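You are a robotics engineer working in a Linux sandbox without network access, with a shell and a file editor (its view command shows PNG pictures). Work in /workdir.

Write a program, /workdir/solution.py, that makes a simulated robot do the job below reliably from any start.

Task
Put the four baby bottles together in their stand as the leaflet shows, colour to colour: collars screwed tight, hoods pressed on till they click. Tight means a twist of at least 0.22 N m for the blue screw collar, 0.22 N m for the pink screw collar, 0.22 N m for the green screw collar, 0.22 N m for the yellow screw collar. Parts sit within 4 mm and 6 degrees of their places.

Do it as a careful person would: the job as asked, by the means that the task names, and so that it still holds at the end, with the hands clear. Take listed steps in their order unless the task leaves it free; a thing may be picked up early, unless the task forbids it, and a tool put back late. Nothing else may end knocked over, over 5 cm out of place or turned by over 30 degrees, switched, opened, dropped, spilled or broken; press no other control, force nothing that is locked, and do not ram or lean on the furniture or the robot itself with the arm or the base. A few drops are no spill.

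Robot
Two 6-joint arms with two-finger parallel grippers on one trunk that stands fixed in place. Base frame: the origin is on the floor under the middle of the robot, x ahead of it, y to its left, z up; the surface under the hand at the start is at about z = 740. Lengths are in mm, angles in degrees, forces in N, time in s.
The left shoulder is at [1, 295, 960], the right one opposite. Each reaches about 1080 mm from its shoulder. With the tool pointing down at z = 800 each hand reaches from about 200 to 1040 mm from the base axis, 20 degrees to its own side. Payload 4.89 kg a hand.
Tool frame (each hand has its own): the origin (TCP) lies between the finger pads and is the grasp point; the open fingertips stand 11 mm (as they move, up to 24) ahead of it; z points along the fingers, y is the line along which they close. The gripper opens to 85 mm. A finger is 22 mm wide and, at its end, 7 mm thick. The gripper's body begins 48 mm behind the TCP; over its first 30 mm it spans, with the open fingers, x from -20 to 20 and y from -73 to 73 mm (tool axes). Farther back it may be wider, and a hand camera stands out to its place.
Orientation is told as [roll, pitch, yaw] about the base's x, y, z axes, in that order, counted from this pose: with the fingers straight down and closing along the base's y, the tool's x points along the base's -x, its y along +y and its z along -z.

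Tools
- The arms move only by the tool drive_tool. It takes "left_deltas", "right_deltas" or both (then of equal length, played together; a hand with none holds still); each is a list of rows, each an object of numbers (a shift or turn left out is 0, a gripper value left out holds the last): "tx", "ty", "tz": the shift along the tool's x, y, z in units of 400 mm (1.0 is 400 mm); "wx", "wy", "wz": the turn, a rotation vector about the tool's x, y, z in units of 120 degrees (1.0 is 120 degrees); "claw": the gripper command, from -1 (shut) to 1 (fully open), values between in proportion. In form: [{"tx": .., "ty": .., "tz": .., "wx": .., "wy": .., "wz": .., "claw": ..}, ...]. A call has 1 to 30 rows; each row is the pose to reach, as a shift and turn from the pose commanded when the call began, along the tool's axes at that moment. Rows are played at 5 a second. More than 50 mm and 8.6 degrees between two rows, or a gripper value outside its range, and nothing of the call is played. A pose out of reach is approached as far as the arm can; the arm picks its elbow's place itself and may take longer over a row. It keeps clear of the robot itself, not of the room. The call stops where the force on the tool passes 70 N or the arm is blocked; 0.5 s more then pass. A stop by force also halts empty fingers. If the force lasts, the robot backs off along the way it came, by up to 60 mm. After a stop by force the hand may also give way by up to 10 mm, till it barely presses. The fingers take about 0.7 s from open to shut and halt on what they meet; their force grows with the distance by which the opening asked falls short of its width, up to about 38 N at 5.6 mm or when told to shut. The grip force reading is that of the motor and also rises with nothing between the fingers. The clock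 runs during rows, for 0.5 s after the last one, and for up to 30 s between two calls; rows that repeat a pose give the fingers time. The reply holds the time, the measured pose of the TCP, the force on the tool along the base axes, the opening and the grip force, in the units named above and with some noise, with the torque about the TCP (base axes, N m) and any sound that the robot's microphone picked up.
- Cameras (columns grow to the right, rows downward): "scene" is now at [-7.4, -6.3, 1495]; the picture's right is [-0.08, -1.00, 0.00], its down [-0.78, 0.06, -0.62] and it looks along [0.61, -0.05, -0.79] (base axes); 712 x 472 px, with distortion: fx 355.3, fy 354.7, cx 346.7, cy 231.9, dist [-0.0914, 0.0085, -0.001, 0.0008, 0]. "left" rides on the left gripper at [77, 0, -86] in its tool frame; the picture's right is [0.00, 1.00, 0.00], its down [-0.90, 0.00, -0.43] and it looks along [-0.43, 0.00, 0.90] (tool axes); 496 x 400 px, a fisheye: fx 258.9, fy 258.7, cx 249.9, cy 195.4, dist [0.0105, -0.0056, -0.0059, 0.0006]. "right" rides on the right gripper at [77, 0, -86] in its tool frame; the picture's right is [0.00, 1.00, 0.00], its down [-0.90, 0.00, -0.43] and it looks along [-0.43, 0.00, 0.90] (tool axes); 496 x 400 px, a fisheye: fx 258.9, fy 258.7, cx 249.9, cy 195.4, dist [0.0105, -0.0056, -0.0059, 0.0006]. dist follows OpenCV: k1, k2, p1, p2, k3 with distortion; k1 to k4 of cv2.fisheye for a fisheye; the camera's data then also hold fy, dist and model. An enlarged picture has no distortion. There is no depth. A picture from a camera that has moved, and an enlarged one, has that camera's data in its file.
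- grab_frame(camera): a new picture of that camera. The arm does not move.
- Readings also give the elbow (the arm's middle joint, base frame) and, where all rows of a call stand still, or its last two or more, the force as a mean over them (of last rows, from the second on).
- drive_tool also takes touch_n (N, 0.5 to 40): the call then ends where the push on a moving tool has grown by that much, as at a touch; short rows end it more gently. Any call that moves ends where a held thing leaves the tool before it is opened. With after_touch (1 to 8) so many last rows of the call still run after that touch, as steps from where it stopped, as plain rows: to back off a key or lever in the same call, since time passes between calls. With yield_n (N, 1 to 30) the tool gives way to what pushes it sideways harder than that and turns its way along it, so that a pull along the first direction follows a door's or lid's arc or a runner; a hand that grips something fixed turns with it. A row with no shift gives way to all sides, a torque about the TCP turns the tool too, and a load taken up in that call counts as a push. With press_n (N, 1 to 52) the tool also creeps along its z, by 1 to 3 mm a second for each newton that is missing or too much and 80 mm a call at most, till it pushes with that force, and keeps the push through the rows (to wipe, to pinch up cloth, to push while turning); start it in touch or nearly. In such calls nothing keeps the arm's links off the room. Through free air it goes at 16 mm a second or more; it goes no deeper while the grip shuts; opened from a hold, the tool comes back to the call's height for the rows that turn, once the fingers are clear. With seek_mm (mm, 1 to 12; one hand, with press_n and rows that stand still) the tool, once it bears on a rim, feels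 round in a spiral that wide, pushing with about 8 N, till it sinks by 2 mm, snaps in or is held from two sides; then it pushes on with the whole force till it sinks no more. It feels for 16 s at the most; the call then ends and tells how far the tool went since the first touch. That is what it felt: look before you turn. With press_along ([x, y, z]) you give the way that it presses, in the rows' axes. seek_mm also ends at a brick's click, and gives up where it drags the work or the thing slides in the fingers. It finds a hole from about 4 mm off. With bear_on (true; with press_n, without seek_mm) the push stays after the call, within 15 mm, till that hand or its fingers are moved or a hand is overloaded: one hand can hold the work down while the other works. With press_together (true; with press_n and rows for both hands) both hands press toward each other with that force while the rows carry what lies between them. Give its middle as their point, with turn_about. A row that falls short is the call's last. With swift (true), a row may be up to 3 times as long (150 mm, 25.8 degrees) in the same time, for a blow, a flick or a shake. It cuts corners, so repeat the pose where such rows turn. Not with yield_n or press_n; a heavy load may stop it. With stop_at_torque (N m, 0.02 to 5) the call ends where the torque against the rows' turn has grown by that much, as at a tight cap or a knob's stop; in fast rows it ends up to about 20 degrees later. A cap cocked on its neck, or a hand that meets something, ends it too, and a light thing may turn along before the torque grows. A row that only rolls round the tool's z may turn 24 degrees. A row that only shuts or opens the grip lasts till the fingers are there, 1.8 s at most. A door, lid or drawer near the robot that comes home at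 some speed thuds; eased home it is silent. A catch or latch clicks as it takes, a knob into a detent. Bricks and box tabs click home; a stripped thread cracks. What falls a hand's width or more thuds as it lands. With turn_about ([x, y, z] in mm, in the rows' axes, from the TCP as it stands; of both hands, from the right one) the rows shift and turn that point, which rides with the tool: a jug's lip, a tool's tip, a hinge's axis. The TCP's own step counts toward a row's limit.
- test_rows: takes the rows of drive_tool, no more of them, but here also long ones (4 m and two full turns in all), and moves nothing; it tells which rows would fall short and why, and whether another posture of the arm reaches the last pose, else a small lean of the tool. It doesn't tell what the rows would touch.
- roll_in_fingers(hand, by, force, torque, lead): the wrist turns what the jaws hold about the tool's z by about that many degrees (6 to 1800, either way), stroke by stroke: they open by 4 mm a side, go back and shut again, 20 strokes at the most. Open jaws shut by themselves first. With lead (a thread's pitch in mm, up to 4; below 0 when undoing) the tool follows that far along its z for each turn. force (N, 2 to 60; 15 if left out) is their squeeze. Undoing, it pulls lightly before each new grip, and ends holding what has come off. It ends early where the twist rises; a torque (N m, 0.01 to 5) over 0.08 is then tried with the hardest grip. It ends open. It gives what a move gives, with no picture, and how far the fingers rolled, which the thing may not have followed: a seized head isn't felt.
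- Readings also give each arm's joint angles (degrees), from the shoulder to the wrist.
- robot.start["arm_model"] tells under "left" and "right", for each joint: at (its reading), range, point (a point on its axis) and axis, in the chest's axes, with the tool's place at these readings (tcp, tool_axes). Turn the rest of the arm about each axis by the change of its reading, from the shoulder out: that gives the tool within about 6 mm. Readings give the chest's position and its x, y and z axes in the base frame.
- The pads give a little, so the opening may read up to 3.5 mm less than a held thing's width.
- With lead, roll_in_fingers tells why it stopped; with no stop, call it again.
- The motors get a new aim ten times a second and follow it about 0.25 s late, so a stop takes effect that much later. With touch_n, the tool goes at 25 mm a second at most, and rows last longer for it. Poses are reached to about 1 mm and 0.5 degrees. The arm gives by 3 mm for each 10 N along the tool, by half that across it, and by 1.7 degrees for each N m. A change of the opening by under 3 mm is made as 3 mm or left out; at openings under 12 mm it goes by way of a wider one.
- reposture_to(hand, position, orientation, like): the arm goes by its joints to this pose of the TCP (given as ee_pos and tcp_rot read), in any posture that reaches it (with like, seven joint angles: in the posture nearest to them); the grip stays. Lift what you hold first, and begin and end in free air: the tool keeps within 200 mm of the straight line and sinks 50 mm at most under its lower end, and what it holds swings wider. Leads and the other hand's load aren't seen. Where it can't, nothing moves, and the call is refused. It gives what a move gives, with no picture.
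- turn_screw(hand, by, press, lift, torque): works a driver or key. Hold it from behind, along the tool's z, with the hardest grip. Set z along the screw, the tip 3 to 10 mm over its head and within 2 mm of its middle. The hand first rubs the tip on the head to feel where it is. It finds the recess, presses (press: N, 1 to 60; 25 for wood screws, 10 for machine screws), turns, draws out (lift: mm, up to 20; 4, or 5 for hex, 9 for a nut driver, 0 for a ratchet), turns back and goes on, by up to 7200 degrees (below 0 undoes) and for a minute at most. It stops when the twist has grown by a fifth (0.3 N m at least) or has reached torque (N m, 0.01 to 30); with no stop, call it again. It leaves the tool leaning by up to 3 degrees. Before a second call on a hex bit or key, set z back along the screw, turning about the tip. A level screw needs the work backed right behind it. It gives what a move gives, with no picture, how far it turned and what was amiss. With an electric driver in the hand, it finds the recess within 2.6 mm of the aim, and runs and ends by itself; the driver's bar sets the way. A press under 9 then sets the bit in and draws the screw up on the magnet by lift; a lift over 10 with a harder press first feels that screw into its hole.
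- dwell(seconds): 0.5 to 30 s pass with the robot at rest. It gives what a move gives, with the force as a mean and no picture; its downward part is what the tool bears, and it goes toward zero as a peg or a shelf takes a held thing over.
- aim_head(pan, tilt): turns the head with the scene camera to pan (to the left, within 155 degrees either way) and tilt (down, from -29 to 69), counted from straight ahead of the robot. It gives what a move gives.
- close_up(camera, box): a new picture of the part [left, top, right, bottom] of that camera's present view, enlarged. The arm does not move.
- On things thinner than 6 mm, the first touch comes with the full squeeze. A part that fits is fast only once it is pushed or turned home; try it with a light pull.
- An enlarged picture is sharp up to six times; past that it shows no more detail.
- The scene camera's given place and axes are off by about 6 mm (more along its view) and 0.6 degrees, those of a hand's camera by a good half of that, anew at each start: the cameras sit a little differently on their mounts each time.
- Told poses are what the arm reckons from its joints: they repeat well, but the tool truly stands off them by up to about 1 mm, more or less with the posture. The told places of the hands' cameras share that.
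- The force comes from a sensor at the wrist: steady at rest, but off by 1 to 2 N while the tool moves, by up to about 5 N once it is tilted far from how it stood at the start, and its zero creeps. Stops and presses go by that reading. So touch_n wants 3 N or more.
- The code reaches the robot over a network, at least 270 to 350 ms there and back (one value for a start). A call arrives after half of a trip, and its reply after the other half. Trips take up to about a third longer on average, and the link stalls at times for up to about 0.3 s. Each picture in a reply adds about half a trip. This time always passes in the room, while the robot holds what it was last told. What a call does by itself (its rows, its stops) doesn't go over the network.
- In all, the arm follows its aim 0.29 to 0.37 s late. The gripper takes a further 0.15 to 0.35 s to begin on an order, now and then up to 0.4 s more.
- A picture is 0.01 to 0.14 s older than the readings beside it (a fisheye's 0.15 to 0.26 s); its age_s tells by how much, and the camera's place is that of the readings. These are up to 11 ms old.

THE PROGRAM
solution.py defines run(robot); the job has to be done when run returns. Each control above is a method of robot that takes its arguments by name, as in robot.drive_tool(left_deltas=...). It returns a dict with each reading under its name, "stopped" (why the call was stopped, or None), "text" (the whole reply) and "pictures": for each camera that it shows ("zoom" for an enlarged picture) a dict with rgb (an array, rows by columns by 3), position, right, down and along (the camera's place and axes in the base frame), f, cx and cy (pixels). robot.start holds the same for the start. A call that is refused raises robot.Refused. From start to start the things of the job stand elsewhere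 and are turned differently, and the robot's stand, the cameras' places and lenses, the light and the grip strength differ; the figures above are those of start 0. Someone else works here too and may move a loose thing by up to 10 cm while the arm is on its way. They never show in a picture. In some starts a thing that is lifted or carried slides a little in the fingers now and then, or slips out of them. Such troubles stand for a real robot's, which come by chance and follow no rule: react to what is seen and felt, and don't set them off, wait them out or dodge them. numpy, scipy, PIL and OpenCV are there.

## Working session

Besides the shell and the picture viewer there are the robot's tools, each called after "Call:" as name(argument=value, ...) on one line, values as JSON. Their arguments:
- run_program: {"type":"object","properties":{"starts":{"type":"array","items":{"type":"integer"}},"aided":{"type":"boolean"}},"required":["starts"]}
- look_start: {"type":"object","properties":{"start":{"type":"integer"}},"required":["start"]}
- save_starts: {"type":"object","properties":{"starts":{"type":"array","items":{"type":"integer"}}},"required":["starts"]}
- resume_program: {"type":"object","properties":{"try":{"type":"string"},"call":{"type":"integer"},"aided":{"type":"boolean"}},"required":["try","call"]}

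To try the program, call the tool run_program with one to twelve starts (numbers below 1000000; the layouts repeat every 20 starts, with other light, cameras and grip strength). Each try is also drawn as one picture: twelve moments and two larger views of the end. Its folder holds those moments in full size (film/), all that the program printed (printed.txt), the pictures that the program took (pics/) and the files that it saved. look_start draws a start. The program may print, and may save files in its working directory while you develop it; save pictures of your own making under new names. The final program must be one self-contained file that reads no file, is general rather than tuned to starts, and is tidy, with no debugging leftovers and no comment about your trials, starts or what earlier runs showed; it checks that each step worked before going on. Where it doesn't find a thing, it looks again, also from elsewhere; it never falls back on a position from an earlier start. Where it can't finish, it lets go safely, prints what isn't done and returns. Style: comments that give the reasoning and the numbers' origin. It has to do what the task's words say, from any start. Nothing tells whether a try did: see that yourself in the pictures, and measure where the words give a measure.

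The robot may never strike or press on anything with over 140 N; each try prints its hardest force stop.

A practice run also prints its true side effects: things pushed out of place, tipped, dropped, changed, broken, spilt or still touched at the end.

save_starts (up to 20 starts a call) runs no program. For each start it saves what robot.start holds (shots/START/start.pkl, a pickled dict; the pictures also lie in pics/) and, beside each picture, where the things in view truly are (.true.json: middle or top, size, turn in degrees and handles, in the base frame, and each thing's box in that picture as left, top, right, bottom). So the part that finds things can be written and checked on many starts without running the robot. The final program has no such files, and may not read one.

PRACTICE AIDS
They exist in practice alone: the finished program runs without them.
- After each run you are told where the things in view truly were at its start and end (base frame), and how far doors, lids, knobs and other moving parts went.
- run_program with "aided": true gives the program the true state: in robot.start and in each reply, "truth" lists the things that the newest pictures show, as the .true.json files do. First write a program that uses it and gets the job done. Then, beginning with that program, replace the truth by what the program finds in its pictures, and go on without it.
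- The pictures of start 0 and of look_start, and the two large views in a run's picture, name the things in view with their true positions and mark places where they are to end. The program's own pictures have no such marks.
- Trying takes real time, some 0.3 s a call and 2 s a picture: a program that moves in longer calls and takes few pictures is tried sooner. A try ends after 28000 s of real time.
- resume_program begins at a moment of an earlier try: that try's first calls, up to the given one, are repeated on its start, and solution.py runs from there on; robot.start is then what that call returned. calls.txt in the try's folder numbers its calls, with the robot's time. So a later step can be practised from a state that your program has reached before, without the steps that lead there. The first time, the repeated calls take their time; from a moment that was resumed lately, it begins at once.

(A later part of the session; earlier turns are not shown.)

View /workdir/dev/v.png

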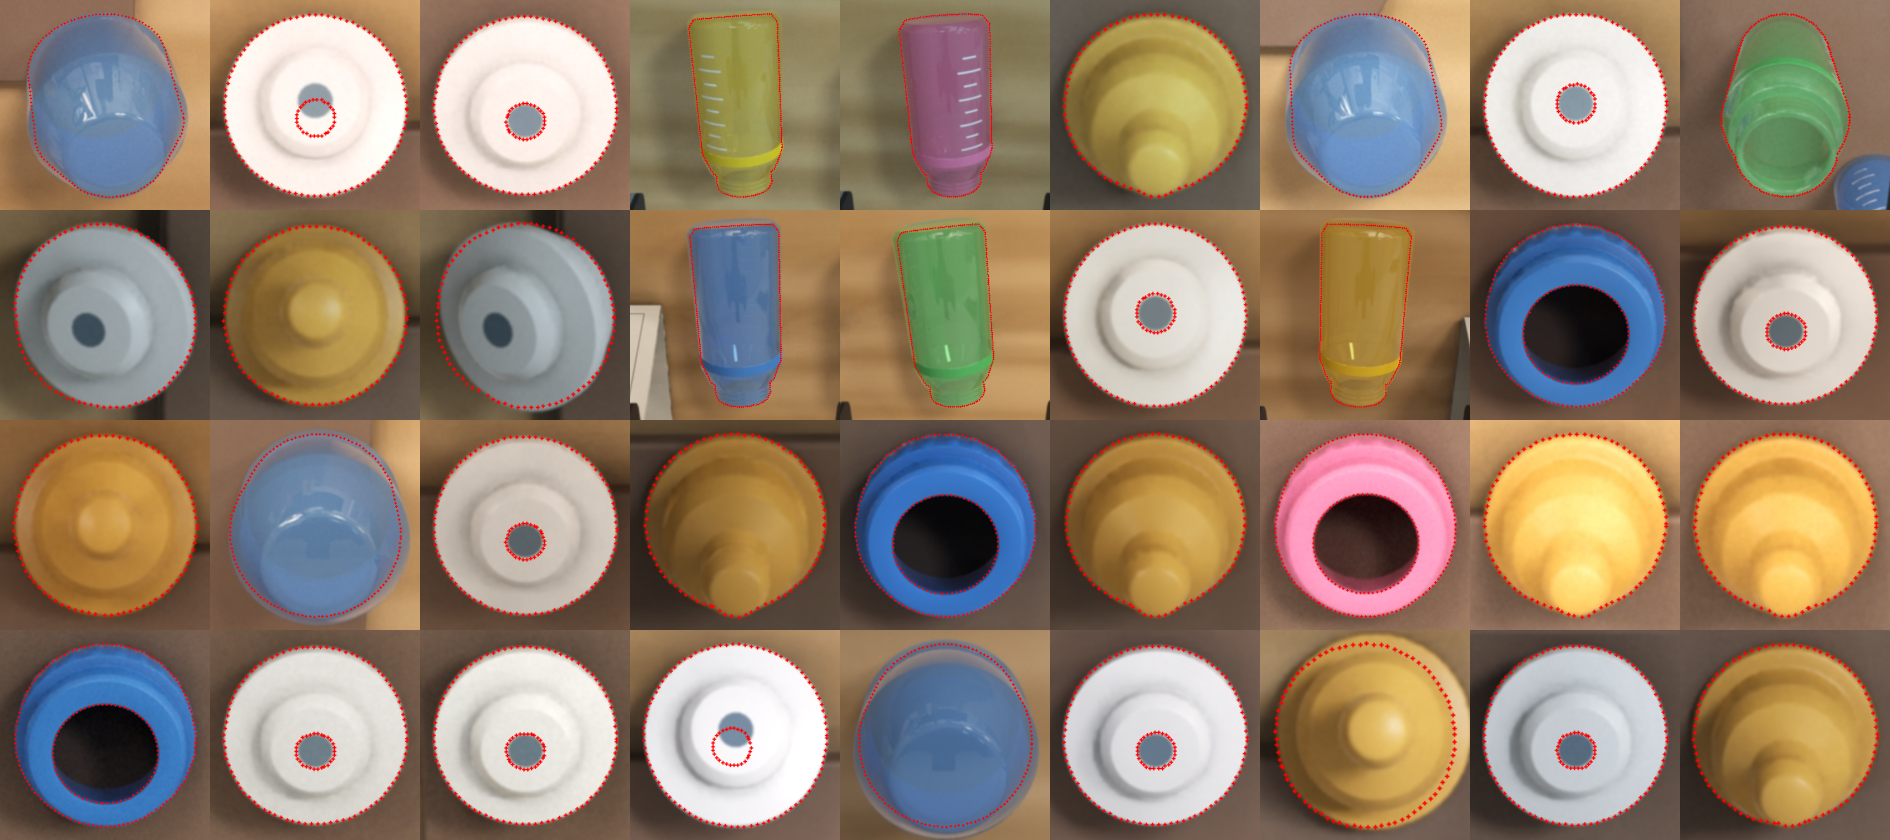

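View /workdir/dev/w.png

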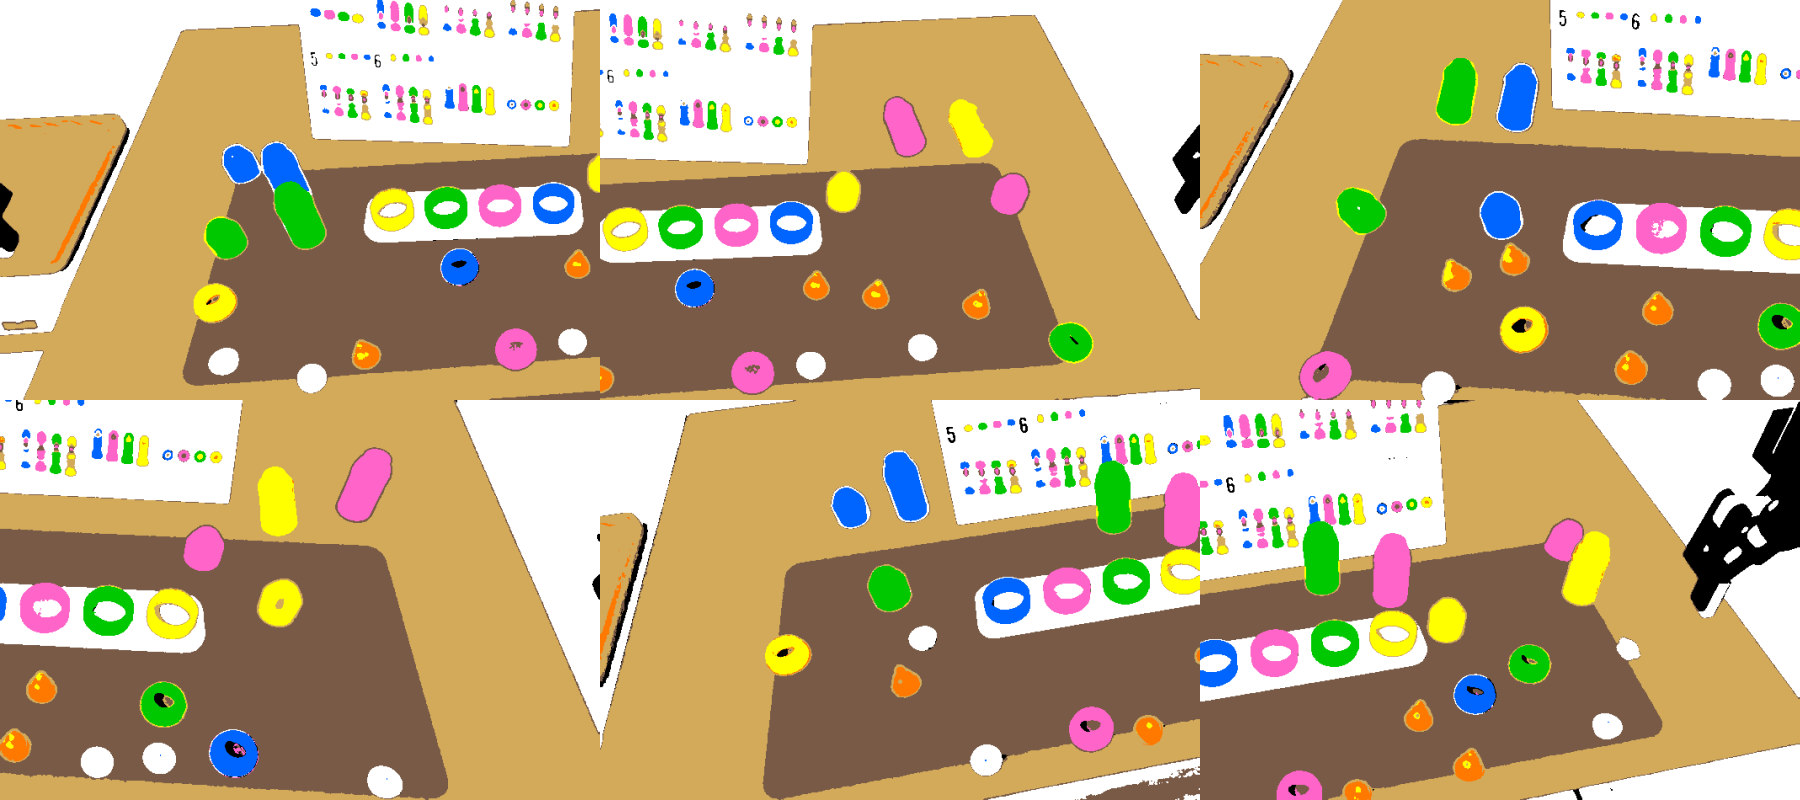

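```bash
cd /workdir && ls -la . dev dev/src
```

```text
.:
total 36
drwxr-xr-x  7 agent agent 4096 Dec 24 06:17 .
drwxr-xr-x 22 root  root  4096 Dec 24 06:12 ..
drwxr-xr-x  3 agent agent 4096 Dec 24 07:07 dev
drwxr-xr-x  2 agent agent 4096 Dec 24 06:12 pics
drwxr-xr-x 16 agent agent 4096 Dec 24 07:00 runs
drwxr-xr-x 22 agent agent 4096 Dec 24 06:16 shots
-rw-r--r--  1 agent agent 5379 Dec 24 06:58 solution.py
drwxr-xr-x  3 agent agent 4096 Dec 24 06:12 start0

dev:
total 11952
drwxr-xr-x 3 agent agent    4096 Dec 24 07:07 .
drwxr-xr-x 7 agent agent    4096 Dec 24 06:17 ..
-rw-r--r-- 1 agent agent    1189 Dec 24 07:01 col.py
-rw-r--r-- 1 agent agent    1912 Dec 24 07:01 col2.py
-rw-r--r-- 1 agent agent 2030044 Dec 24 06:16 m0.png
-rw-r--r-- 1 agent agent 1966278 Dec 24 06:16 m1.png
-rw-r--r-- 1 agent agent 1976689 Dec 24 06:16 m2.png
-rw-r--r-- 1 agent agent 2043604 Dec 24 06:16 m3.png
-rw-r--r-- 1 agent agent 2041236 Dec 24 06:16 m4.png
-rwxr-xr-x 1 agent agent      77 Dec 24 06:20 mk.sh
-rw-r--r-- 1 agent agent     867 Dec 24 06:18 mont.py
drwxr-xr-x 2 agent agent    4096 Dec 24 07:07 src
-rw-r--r-- 1 agent agent     809 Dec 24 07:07 t1.py
-rw-r--r-- 1 agent agent     467 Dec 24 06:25 tr.py
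-rw-r--r-- 1 agent agent 1784462 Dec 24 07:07 v.png
-rw-r--r-- 1 agent agent    2182 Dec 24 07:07 vlib.py
-rw-r--r-- 1 agent agent  303278 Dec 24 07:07 w.png
-rw-r--r-- 1 agent agent    1649 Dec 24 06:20 x1.py
-rw-r--r-- 1 agent agent    1264 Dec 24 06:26 x2.py
-rw-r--r-- 1 agent agent    1740 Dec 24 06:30 x3.py
-rw-r--r-- 1 agent agent     685 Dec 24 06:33 x4.py
-rw-r--r-- 1 agent agent     838 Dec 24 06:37 x5.py
-rw-r--r-- 1 agent agent    2710 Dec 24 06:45 x6.py
-rw-r--r-- 1 agent agent    1392 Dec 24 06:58 x7.py
-rw-r--r-- 1 agent agent    3987 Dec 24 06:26 xlib.py

dev/src:
total 32
drwxr-xr-x 2 agent agent  4096 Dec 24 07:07 .
drwxr-xr-x 3 agent agent  4096 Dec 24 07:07 ..
-rw-r--r-- 1 agent agent  5655 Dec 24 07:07 a_base.py
-rw-r--r-- 1 agent agent 14918 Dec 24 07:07 b_vision.py
```

```bash
cd /workdir && cat dev/src/a_base.py dev/src/b_vision.py
```

```text
"""Assemble four baby bottles in their stand: bottles, vents, teats, collars, hoods.

The head camera maps the table. Each hand's camera is calibrated on the stand and then
measures every part before the grasp, in the fingers and on its seat. All parts are
round, so a pose is a point and an axis. Lengths are in mm, angles in degrees.
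"""
from dataclasses import dataclass, replace
from itertools import combinations, product

import cv2
import numpy as np
from scipy.optimize import least_squares
from scipy.spatial.transform import Rotation

UP = np.array([0.0, 0.0, 1.0])
AHEAD = np.array([1.0, 0.0, 0.0])
HANDS = ("left", "right")
COLOURS = ("blue", "pink", "green", "yellow")  # the rings' order along the stand (leaflet)
TABLE_Z = 740.0  # from the task; the stand's measured height corrects it
MAT = 7.0        # thickness of the mat
PLATE = 10.0     # thickness of the stand's plate, on which the bottles stand
PITCH = 78.0     # from ring to ring


def unit(v):
    return np.asarray(v, float) / (np.linalg.norm(v) + 1e-12)


def cross(a, b):
    return np.array([a[1] * b[2] - a[2] * b[1], a[2] * b[0] - a[0] * b[2], a[0] * b[1] - a[1] * b[0]])


def angle(a, b):
    return float(np.degrees(np.arccos(np.clip(unit(a) @ unit(b), -1, 1))))


def turn(vector):
    """Rotation matrix of a rotation vector given in degrees."""
    return cv2.Rodrigues(np.radians(np.asarray(vector, float)))[0]


def turn_of(matrix):
    return np.degrees(Rotation.from_matrix(matrix).as_rotvec())


def swing(a, b):
    """The shortest rotation that takes direction a to direction b."""
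    pivot = cross(a, b)
    return turn((unit(pivot) if np.linalg.norm(pivot) > 1e-9 else frame(a)[:, 0]) * angle(a, b))


def frame(z, x=None):
    """Axes (as columns) with the given z, and x as near to the given one as can be."""
    z = unit(z)
    if x is None:
        x = AHEAD if abs(z[0]) < 0.9 else UP
    x = unit(x - z * (x @ z))
    return np.column_stack([x, cross(z, x), z])


def leaning(tilt, heading):
    """The direction that leans from straight up by tilt, toward the compass heading."""
    t, h = np.radians([tilt, heading])
    return np.array([np.sin(t) * np.cos(h), np.sin(t) * np.sin(h), np.cos(t)])


@dataclass
class Shape:
    """A turned part. Radii and heights were measured in enlarged side views of the parts."""
    pieces: list       # convex sections from the bottom up, each a list of (radius, height)
    marks: tuple = ()  # circles on its top that show as sharp edges
    hole: tuple = ()   # (radius seen from above, radius seen from below) of a through hole
    rests: tuple = ()  # tilts, other than upright, at which it can lie after a fall

    def __post_init__(self):
        self.outline = np.array([p for piece in self.pieces for p in piece], float)
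        self.radius, self.height = self.outline.max(axis=0)


SHAPES = {
    "ring": Shape([[(29.5, 0), (29.5, 21), (28.7, 22)]], hole=(25.5, 25.5)),
    "bottle": Shape([[(21, 0), (24, 4), (24, 76), (20, 87)], [(16.6, 87), (17, 98), (16, 100)]],
                    rests=(90,)),
    "vent": Shape([[(12, 0), (13.4, 1.5), (13.4, 9)], [(17, 9), (17, 13)], [(10, 13), (10, 16), (8, 18)]],
                  marks=((3.5, 18),), rests=(65, 145, 180)),
    "teat": Shape([[(16.5, 0), (16.5, 3)], [(13, 3), (12.5, 11), (10, 17), (5.5, 22)],
                   [(4.5, 22), (5.5, 31), (4.2, 34.5), (1.5, 36)]], rests=(110,)),
    "collar": Shape([[(23.5, 0), (24.1, 0.8), (24.1, 11.5), (23.5, 12)], [(21, 12), (21, 19.5), (19.5, 21)]],
                    marks=((13.5, 21),), hole=(13.5, 18), rests=(90, 110, 180)),
    "hood": Shape([[(24, 0), (24, 29.5), (15, 43.5), (12, 46)]], rests=(90, 123, 180)),
}
# Height of each part's bottom over the stand's plate in the finished bottle.
SEAT = {"ring": 0.0, "bottle": 0.0, "vent": 91.0, "teat": 104.0, "collar": 89.5, "hood": 102.0}


@dataclass(eq=False)
class Part:
    kind: str
    colour: str       # its class in the pictures: one of COLOURS, "white" or "amber"
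    pos: np.ndarray   # the middle of its bottom
    axis: np.ndarray  # from its bottom to its top

    @property
    def shape(self):
        return SHAPES[self.kind]

    @property
    def centre(self):
        return self.at(self.shape.height / 2)

    @property
    def tilt(self):
        return angle(self.axis, UP)

    @property
    def lowest(self):
        radius, height = self.shape.outline.T
        return self.pos[2] + np.min(height * self.axis[2] - radius * np.hypot(*self.axis[:2]))

    def at(self, height):
        return self.pos + height * self.axis

    def moved(self, shift, rotation=np.eye(3)):
        return replace(self, pos=shift + rotation @ self.pos, axis=rotation @ self.axis)

    def resting(self, xy, floor, axis):
        """The same part with this axis, its centre over xy and its lowest point on floor."""
        part = replace(self, pos=np.zeros(3), axis=axis)
        return part.moved(np.r_[xy[:2] - part.centre[:2], floor - part.lowest])

    def circles(self, outline, count=64):
        """Points on the circles (radius, height) about its axis, one circle after the other."""
        phase = np.linspace(0, 2 * np.pi, count, endpoint=False)
        spokes = np.column_stack([np.cos(phase), np.sin(phase)]) @ frame(self.axis)[:, :2].T
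        return np.concatenate([self.at(height) + radius * spokes for radius, height in outline])

    def __str__(self):
        return f"{self.colour} {self.kind}" if self.colour in COLOURS else self.kind


def new_part(kind, colour, pos=(0, 0, 0), axis=UP):
    colour = {"vent": "white", "teat": "amber"}.get(kind, colour)
    return Part(kind, colour, np.array(pos, float), axis)


# ---------------------------------------------------------------------------- pictures

# Each colour class is a line in the plane (ln R/G, ln B/G) of white-balanced pictures,
# read off their histogram; shade and translucence move a colour along its line.
PALETTE = {
    "mat": [(0.18, -0.12), (0.28, -0.22)],
    "wood": [(0.14, -0.26), (0.31, -0.49)],
    "white": [(-0.04, 0.04), (0.04, -0.06)],
    "amber": [(0.27, -0.67), (0.48, -1.20)],
    "yellow": [(0.08, -0.42), (0.17, -0.70), (0.20, -2.50)],
    "green": [(-0.18, -0.18), (-1.50, -0.85)],
    "blue": [(-0.22, 0.22), (-0.50, 0.45), (-1.30, 0.75)],
    "pink": [(0.28, 0.08), (1.20, 0.45)],
}
CLASS = {name: index for index, name in enumerate([*PALETTE, "dark"])}
MAT_CHROMA = np.array([0.215, -0.155])  # the mat against the stand's white plate


def palette_table():
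    """Nearest class for each chroma from -2.56 to 2.56 in steps of 0.01."""
    nearness = []
    for line in PALETTE.values():
        canvas = np.ones((512, 512), np.uint8)
        cv2.polylines(canvas, [np.int32(np.round(np.array(line) * 100 + 256))], False, 0)
        nearness.append(cv2.distanceTransform(canvas, cv2.DIST_L2, cv2.DIST_MASK_PRECISE))
    return np.argmin(nearness, axis=0).astype(np.uint8)


CLASS_OF_CHROMA = palette_table()


class Camera:
    """What has been learnt about one camera: its colour cast and its true place on its mount."""

    def __init__(self):
        self.cast = np.zeros(2)
        self.error = np.zeros(6)  # shift (mm) and turn (degrees) in its own axes


class View:
    """An enlarged, hence undistorted, picture with its camera's corrected pose."""

    def __init__(self, picture, camera):
        self.camera = camera
        self.raw = cv2.GaussianBlur(np.asarray(picture["rgb"], np.float32), (0, 0), 0.9) + 1
        self.size = np.array(self.raw.shape[1::-1])
        self.f, self.middle = picture["f"], np.array([picture["cx"], picture["cy"]])
        axes = np.column_stack([picture[name] for name in ("right", "down", "along")])
        self.told = np.array(picture["position"], float), Rotation.from_matrix(axes).as_matrix()
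        self.hidden = np.zeros(self.raw.shape[:2], np.uint8)  # where the robot is in the way
        self.locate()
        self.classify()

    def locate(self, error=None):
        error = self.camera.error if error is None else error
        self.eye = self.told[0] + self.told[1] @ error[:3]
        self.axes = self.told[1] @ turn(error[3:])
        return self

    def classify(self):
        rgb = self.raw / np.float32(np.exp([self.camera.cast[0], 0, self.camera.cast[1]]))
        self.chroma = np.log(rgb[..., ::2] / rgb[..., 1:2])
        self.value = rgb.max(axis=2)
        cell = np.clip(self.chroma * 100 + 256.5, 0, 511).astype(int)
        self.label = CLASS_OF_CHROMA[cell[..., 1], cell[..., 0]]
        # Under 30 of 255 the chroma is noise; the fingers are greys darker than 70.
        self.label[self.value < np.where(self.label == CLASS["white"], 70, 30)] = CLASS["dark"]
        # Edges are sought mostly in colour, since shadows and grain are edges of brightness.
        self.tones = rgb @ np.float32([[0.17, 1.5, 0], [0.17, -1.5, -1.5], [0.17, 0, 1.5]])

    def pixel(self, points):
        local = (points - self.eye) @ self.axes
        return self.middle + self.f * local[..., :2] / np.maximum(local[..., 2:], 1.0)

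    def point(self, pixels, z):
        """Where the rays through these pixels meet the level z."""
        flat = (np.asarray(pixels, float) - self.middle) / self.f
        rays = flat @ self.axes[:, :2].T + self.axes[:, 2]
        return self.eye + rays * (z - self.eye[2]) / np.minimum(rays[..., 2:], -1e-3)

    def scale(self, point):
        """Pixels per mm at this point."""
        return self.f / max((point - self.eye) @ self.axes[:, 2], 1.0)

    def sample(self, image, pixels, outside=0, mode=cv2.INTER_LINEAR):
        grid = np.float32(pixels if pixels.ndim == 3 else pixels[None])
        found = cv2.remap(image, grid, None, mode, borderValue=outside)
        return found if pixels.ndim == 3 else found[0]

    def is_hidden(self, pixels):
        return self.sample(self.hidden, pixels, 1, cv2.INTER_NEAREST) > 0

    def paint(self, canvas, points, origin=0, value=1):
        """Fill the picture of the convex hull of these points."""
        pixels = np.clip(self.pixel(points) - origin, -4000, 4000)
        cv2.fillConvexPoly(canvas, cv2.convexHull(np.int32(pixels * 16)), value, cv2.LINE_8, 4)

    def paint_part(self, canvas, part, origin=0, grow=0.0):
        for piece in part.shape.pieces:
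            self.paint(canvas, part.circles([(r + grow, z) for r, z in piece], 24), origin)


# ---------------------------------------------------------------------------- finding parts

def match(view, own, against, guess, area):
    """Slide the guessed part's silhouette over the box `area`. Returns (quality, part).

    Quality is the share of the silhouette in the part's colour, less the share that is
    plainly something else, less the share of a band around it that has the colour too.
    """
    scale = view.scale(guess.centre)
    band = max(2, round(4 * scale))
    outline = view.pixel(guess.circles(guess.shape.outline, 16))
    low = np.floor(outline.min(axis=0)).astype(int) - 2 * band
    size = np.ceil(outline.max(axis=0)).astype(int) + 2 * band - low
    if size.max() > 1.5 * view.size.max():
        return -1.0, guess
    body = np.zeros(size[::-1], np.float32)
    view.paint_part(body, guess, low)
    near = cv2.dilate(body, np.ones((3, 3)))
    around = cv2.dilate(near, cv2.getStructuringElement(cv2.MORPH_ELLIPSE, (2 * band + 1,) * 2)) - near
    around /= around.sum()
    if guess.shape.hole:
        from_above = (view.eye - guess.centre) @ guess.axis > 0
        mouth, depth = guess.shape.hole[not from_above], guess.shape.height
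        ends = [np.zeros_like(body), np.zeros_like(body)]
        for end, height in zip(ends, (0, depth)):
            wide = mouth if (height > 0) == from_above else max(guess.shape.hole)
            view.paint(end, guess.circles([(wide, height)], 24), low)
        body *= 1 - ends[int(from_above)] * (ends[0] if guess.kind == "ring" else 1)
        through = ends[0] * ends[1]
        around += 0.5 * through / max(through.sum(), 0.1 * body.sum())
    corner = np.array(area[:2]) - size // 2
    extent = tuple(int(v) for v in np.array(area[2:]) + size)
    crop = np.float32([[1, 0, -corner[0]], [0, 1, -corner[1]]])
    own, against = (cv2.warpAffine(image, crop, extent, flags=cv2.INTER_NEAREST) for image in (own, against))
    quality = (cv2.matchTemplate(own - against, body / max(body.sum(), 1), cv2.TM_CCORR)
               - cv2.matchTemplate(own, around, cv2.TM_CCORR))
    _, best, _, where = cv2.minMaxLoc(quality)
    centre = view.point(view.pixel(guess.centre) + corner + where - low, guess.centre[2])
    return best, guess.moved(centre - guess.centre)


def resting_axes(kind):
    """Upright first, then every way in which the part may lie."""
    step = 15 if kind == "bottle" else 30
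    return [UP] + [leaning(tilt, heading) for tilt in SHAPES[kind].rests
                   for heading in (range(0, 360, step) if tilt < 180 else [0])]


def candidates(view, colour, kinds, floor, ignore=None):
    """All (quality, part) that could explain a patch of this colour, best first.

    floor(xy) is the height that a part rests on; pixels in `ignore` count for nothing.
    """
    known = view.hidden == 0 if ignore is None else (view.hidden | ignore) == 0
    patch = (view.label == CLASS[colour]) & known
    ground = np.isin(view.label, (CLASS["mat"], CLASS["wood"]))
    # Bare ground inside a silhouette refutes it; another colour may just stand in front.
    against = np.float32(np.where(ground, 1.0, 0.25) * (known & ~patch))
    count, regions, boxes, middles = cv2.connectedComponentsWithStats(np.uint8(patch))
    found = []
    for index in range(1, count):
        spot = view.point(middles[index], TABLE_Z + 25)
        if boxes[index, 4] < 120 * view.scale(spot) ** 2:  # a fifth of a vent seen on edge
            continue
        # A collar's bore has the collar's colour, but is far darker than its outside.
        own = np.float32(patch & (view.value > 0.5 * np.median(view.value[regions == index])))
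        for kind in kinds:
            blank = new_part(kind, colour)
            for axis in resting_axes(kind):
                height = blank.resting(spot, floor(spot), axis).centre[2]
                guess = blank.resting(view.point(middles[index], height), floor(spot), axis)
                quality, part = match(view, own, against, guess, boxes[index, :4])
                # Parts stand upright unless they have fallen, so a tie goes to upright.
                found.append((quality - (0 if axis is UP else 0.06), part))
                if axis is UP and quality > 0.86:
                    break
    return sorted(found, key=lambda item: -item[0])


# ---------------------------------------------------------------------------- measuring parts

def edge_points(view, part):
    """Points on the part's silhouette and marks: (points, outward normals, on silhouette)."""
    spacing = max(2.5, 1.2 * view.scale(part.centre))
    loops = [(part.circles(piece), True) for piece in part.shape.pieces]
    if (view.eye - part.at(part.shape.height)) @ part.axis > 0.3 * np.linalg.norm(view.eye - part.centre):
        loops += [(part.circles([mark]), False) for mark in part.shape.marks]
    hulls = []
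    for points, _ in loops:
        pixels = view.pixel(points)
        order = cv2.convexHull(np.float32(pixels), returnPoints=False)[:, 0]
        sides = np.roll(pixels[order], -1, axis=0) - pixels[order]
        lengths = np.linalg.norm(sides, axis=1) + 1e-9
        hulls.append((points[order], pixels[order], sides[:, ::-1] * [1, -1] / lengths[:, None], lengths))
    result = []
    for index, (corners, _, normals, lengths) in enumerate(hulls):
        outer = loops[index][1]
        ends = np.cumsum(lengths)
        along = np.arange(0, ends[-1], min(spacing, ends[-1] / 30))
        side = np.minimum(np.searchsorted(ends, along, side="right"), len(ends) - 1)
        share = 1 - (ends[side] - along) / lengths[side]
        points = corners[side] + share[:, None] * (np.roll(corners, -1, axis=0) - corners)[side]
        keep = np.ones(len(points), bool)
        for other, (_, pixels, walls, _) in enumerate(hulls[:len(part.shape.pieces)]):
            if outer and other != index:
                keep &= (view.pixel(points) @ walls.T - np.sum(pixels * walls, axis=1)).max(axis=1) > 0
        result.append((points[keep], normals[side][keep], np.full(keep.sum(), outer)))
    return [np.concatenate(column) for column in zip(*result)]


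def seek_edges(view, own, pixels, normals, outer, reach, coarse):
    """Offset of the best edge along each normal within `reach` pixels, and trust in it."""
    step = max(reach / 12, 0.4)
    steps = step * np.arange(-20, 21)
    rays = pixels[:, None] + steps[None, :, None] * normals[:, None]
    across = normals[:, None, ::-1] * [1, -1]
    tones = sum(view.sample(view.tones, rays + k * across) for k in (-1.2, 0, 1.2)) / 3
    lag = 1 if step > 0.8 else 2
    edge = np.linalg.norm(np.roll(tones, -lag, axis=1) - np.roll(tones, lag, axis=1), axis=2)
    # How far the part's own colour falls off from seven steps inside to seven outside.
    total = np.cumsum(view.sample(own, rays), axis=1)
    fall = (2 * total - np.roll(total, 7, axis=1) - np.roll(total, -7, axis=1)) / 7
    fall = np.where(outer[:, None], np.clip(fall, 0, 1), 1.0)
    score = np.minimum(edge, 12) * fall ** 2 if coarse else edge * (0.15 + fall)
    best = np.argmax(score * np.exp(-(steps / reach) ** 2) * (np.abs(steps) <= 12 * step), axis=1)
    best = np.clip(best, 8, 32)
    rows = np.arange(len(best))
    if not coarse:
        best += np.argmax([edge[rows, best + k] for k in (-1, 0, 1)], axis=0) - 1
    before, peak, after = (edge[rows, best + k] for k in (-1, 0, 1))
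    between = np.clip(0.5 * (before - after) / np.minimum(before + after - 2 * peak, -1e-6), -0.5, 0.5)
    trust = np.minimum(peak / 8, 1) * np.minimum(fall[rows, best] * 2 + (0 if coarse else 0.2), 1)
    return steps[best] + step * between, trust


def fit(part, views, loose=(15, 15, 15), tilt=30.0, search=6.0, above=-1.0):
    """Move the part till its edges lie on those in the views. Returns (part, support).

    `loose` (mm along the base axes) and `tilt` say how far the given pose may be wrong,
    `search` (mm) how far off the edges may be. Edges under the height `above` on the part
    are left out. Support is the share of the visible edge that was found in place.
    """
    start, support = part, 0.0
    owns = [cv2.GaussianBlur(np.float32(view.label == CLASS[part.colour]), (0, 0), 1) for view in views]
    stiffness = np.diag(1 / np.square([*loose, *[np.radians(tilt)] * 3]))
    for reach in [r for r in (12, 12, 6, 6, 6, 3, 3, 3) if r <= search] + [1.5] * 3 + [0.8] * 3:
        normal = stiffness.copy()
        pull = stiffness @ np.r_[start.centre - part.centre, cross(part.axis, start.axis)]
        agree = []
        for view, own in zip(views, owns):
            points, normals, outer = edge_points(view, part)
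            pixels, scale = view.pixel(points), view.scale(part.centre)
            seen = ~view.is_hidden(pixels) & ((points - part.pos) @ part.axis > above)
            if seen.sum() < 12:
                continue
            points, normals, pixels = points[seen], normals[seen], pixels[seen]
            span = max(reach * scale, 3.0)
            offset, trust = seek_edges(view, own, pixels, normals, outer[seen], span, reach > 2)
            # Pixels along the normal per mm of each point's motion, then per change of pose.
            depth = (points - view.eye) @ view.axes[:, 2]
            local = np.column_stack([view.f * normals, -np.sum(normals * (pixels - view.middle), axis=1)])
            slope = local @ view.axes.T / depth[:, None]
            slope = np.hstack([slope, np.cross(points - part.centre, slope)])
            # Neighbouring points share their errors, so they count as 25 good to 0.1 mm.
            weight = trust / (1 + (offset / (0.3 * span)) ** 2) * 25 / len(points)
            weight /= max(0.1 * scale, 0.3, 0.06 * span) ** 2
            normal += slope.T @ (slope * weight[:, None])
            pull += slope.T @ (offset * weight)
            agree.append(np.mean(trust * np.exp(-(offset / max(0.45 * scale, 1.2)) ** 2)))
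        if not agree:
            return start, 0.0
        change = np.linalg.solve(normal, pull)
        change /= max(1, np.linalg.norm(change[3:]) / 0.2, np.linalg.norm(change[:3]) / 15)
        rotation = turn(np.degrees(change[3:]))
        part = part.moved(part.centre + change[:3] - rotation @ part.centre, rotation)
        support = float(np.mean(agree))
    return part, support
```

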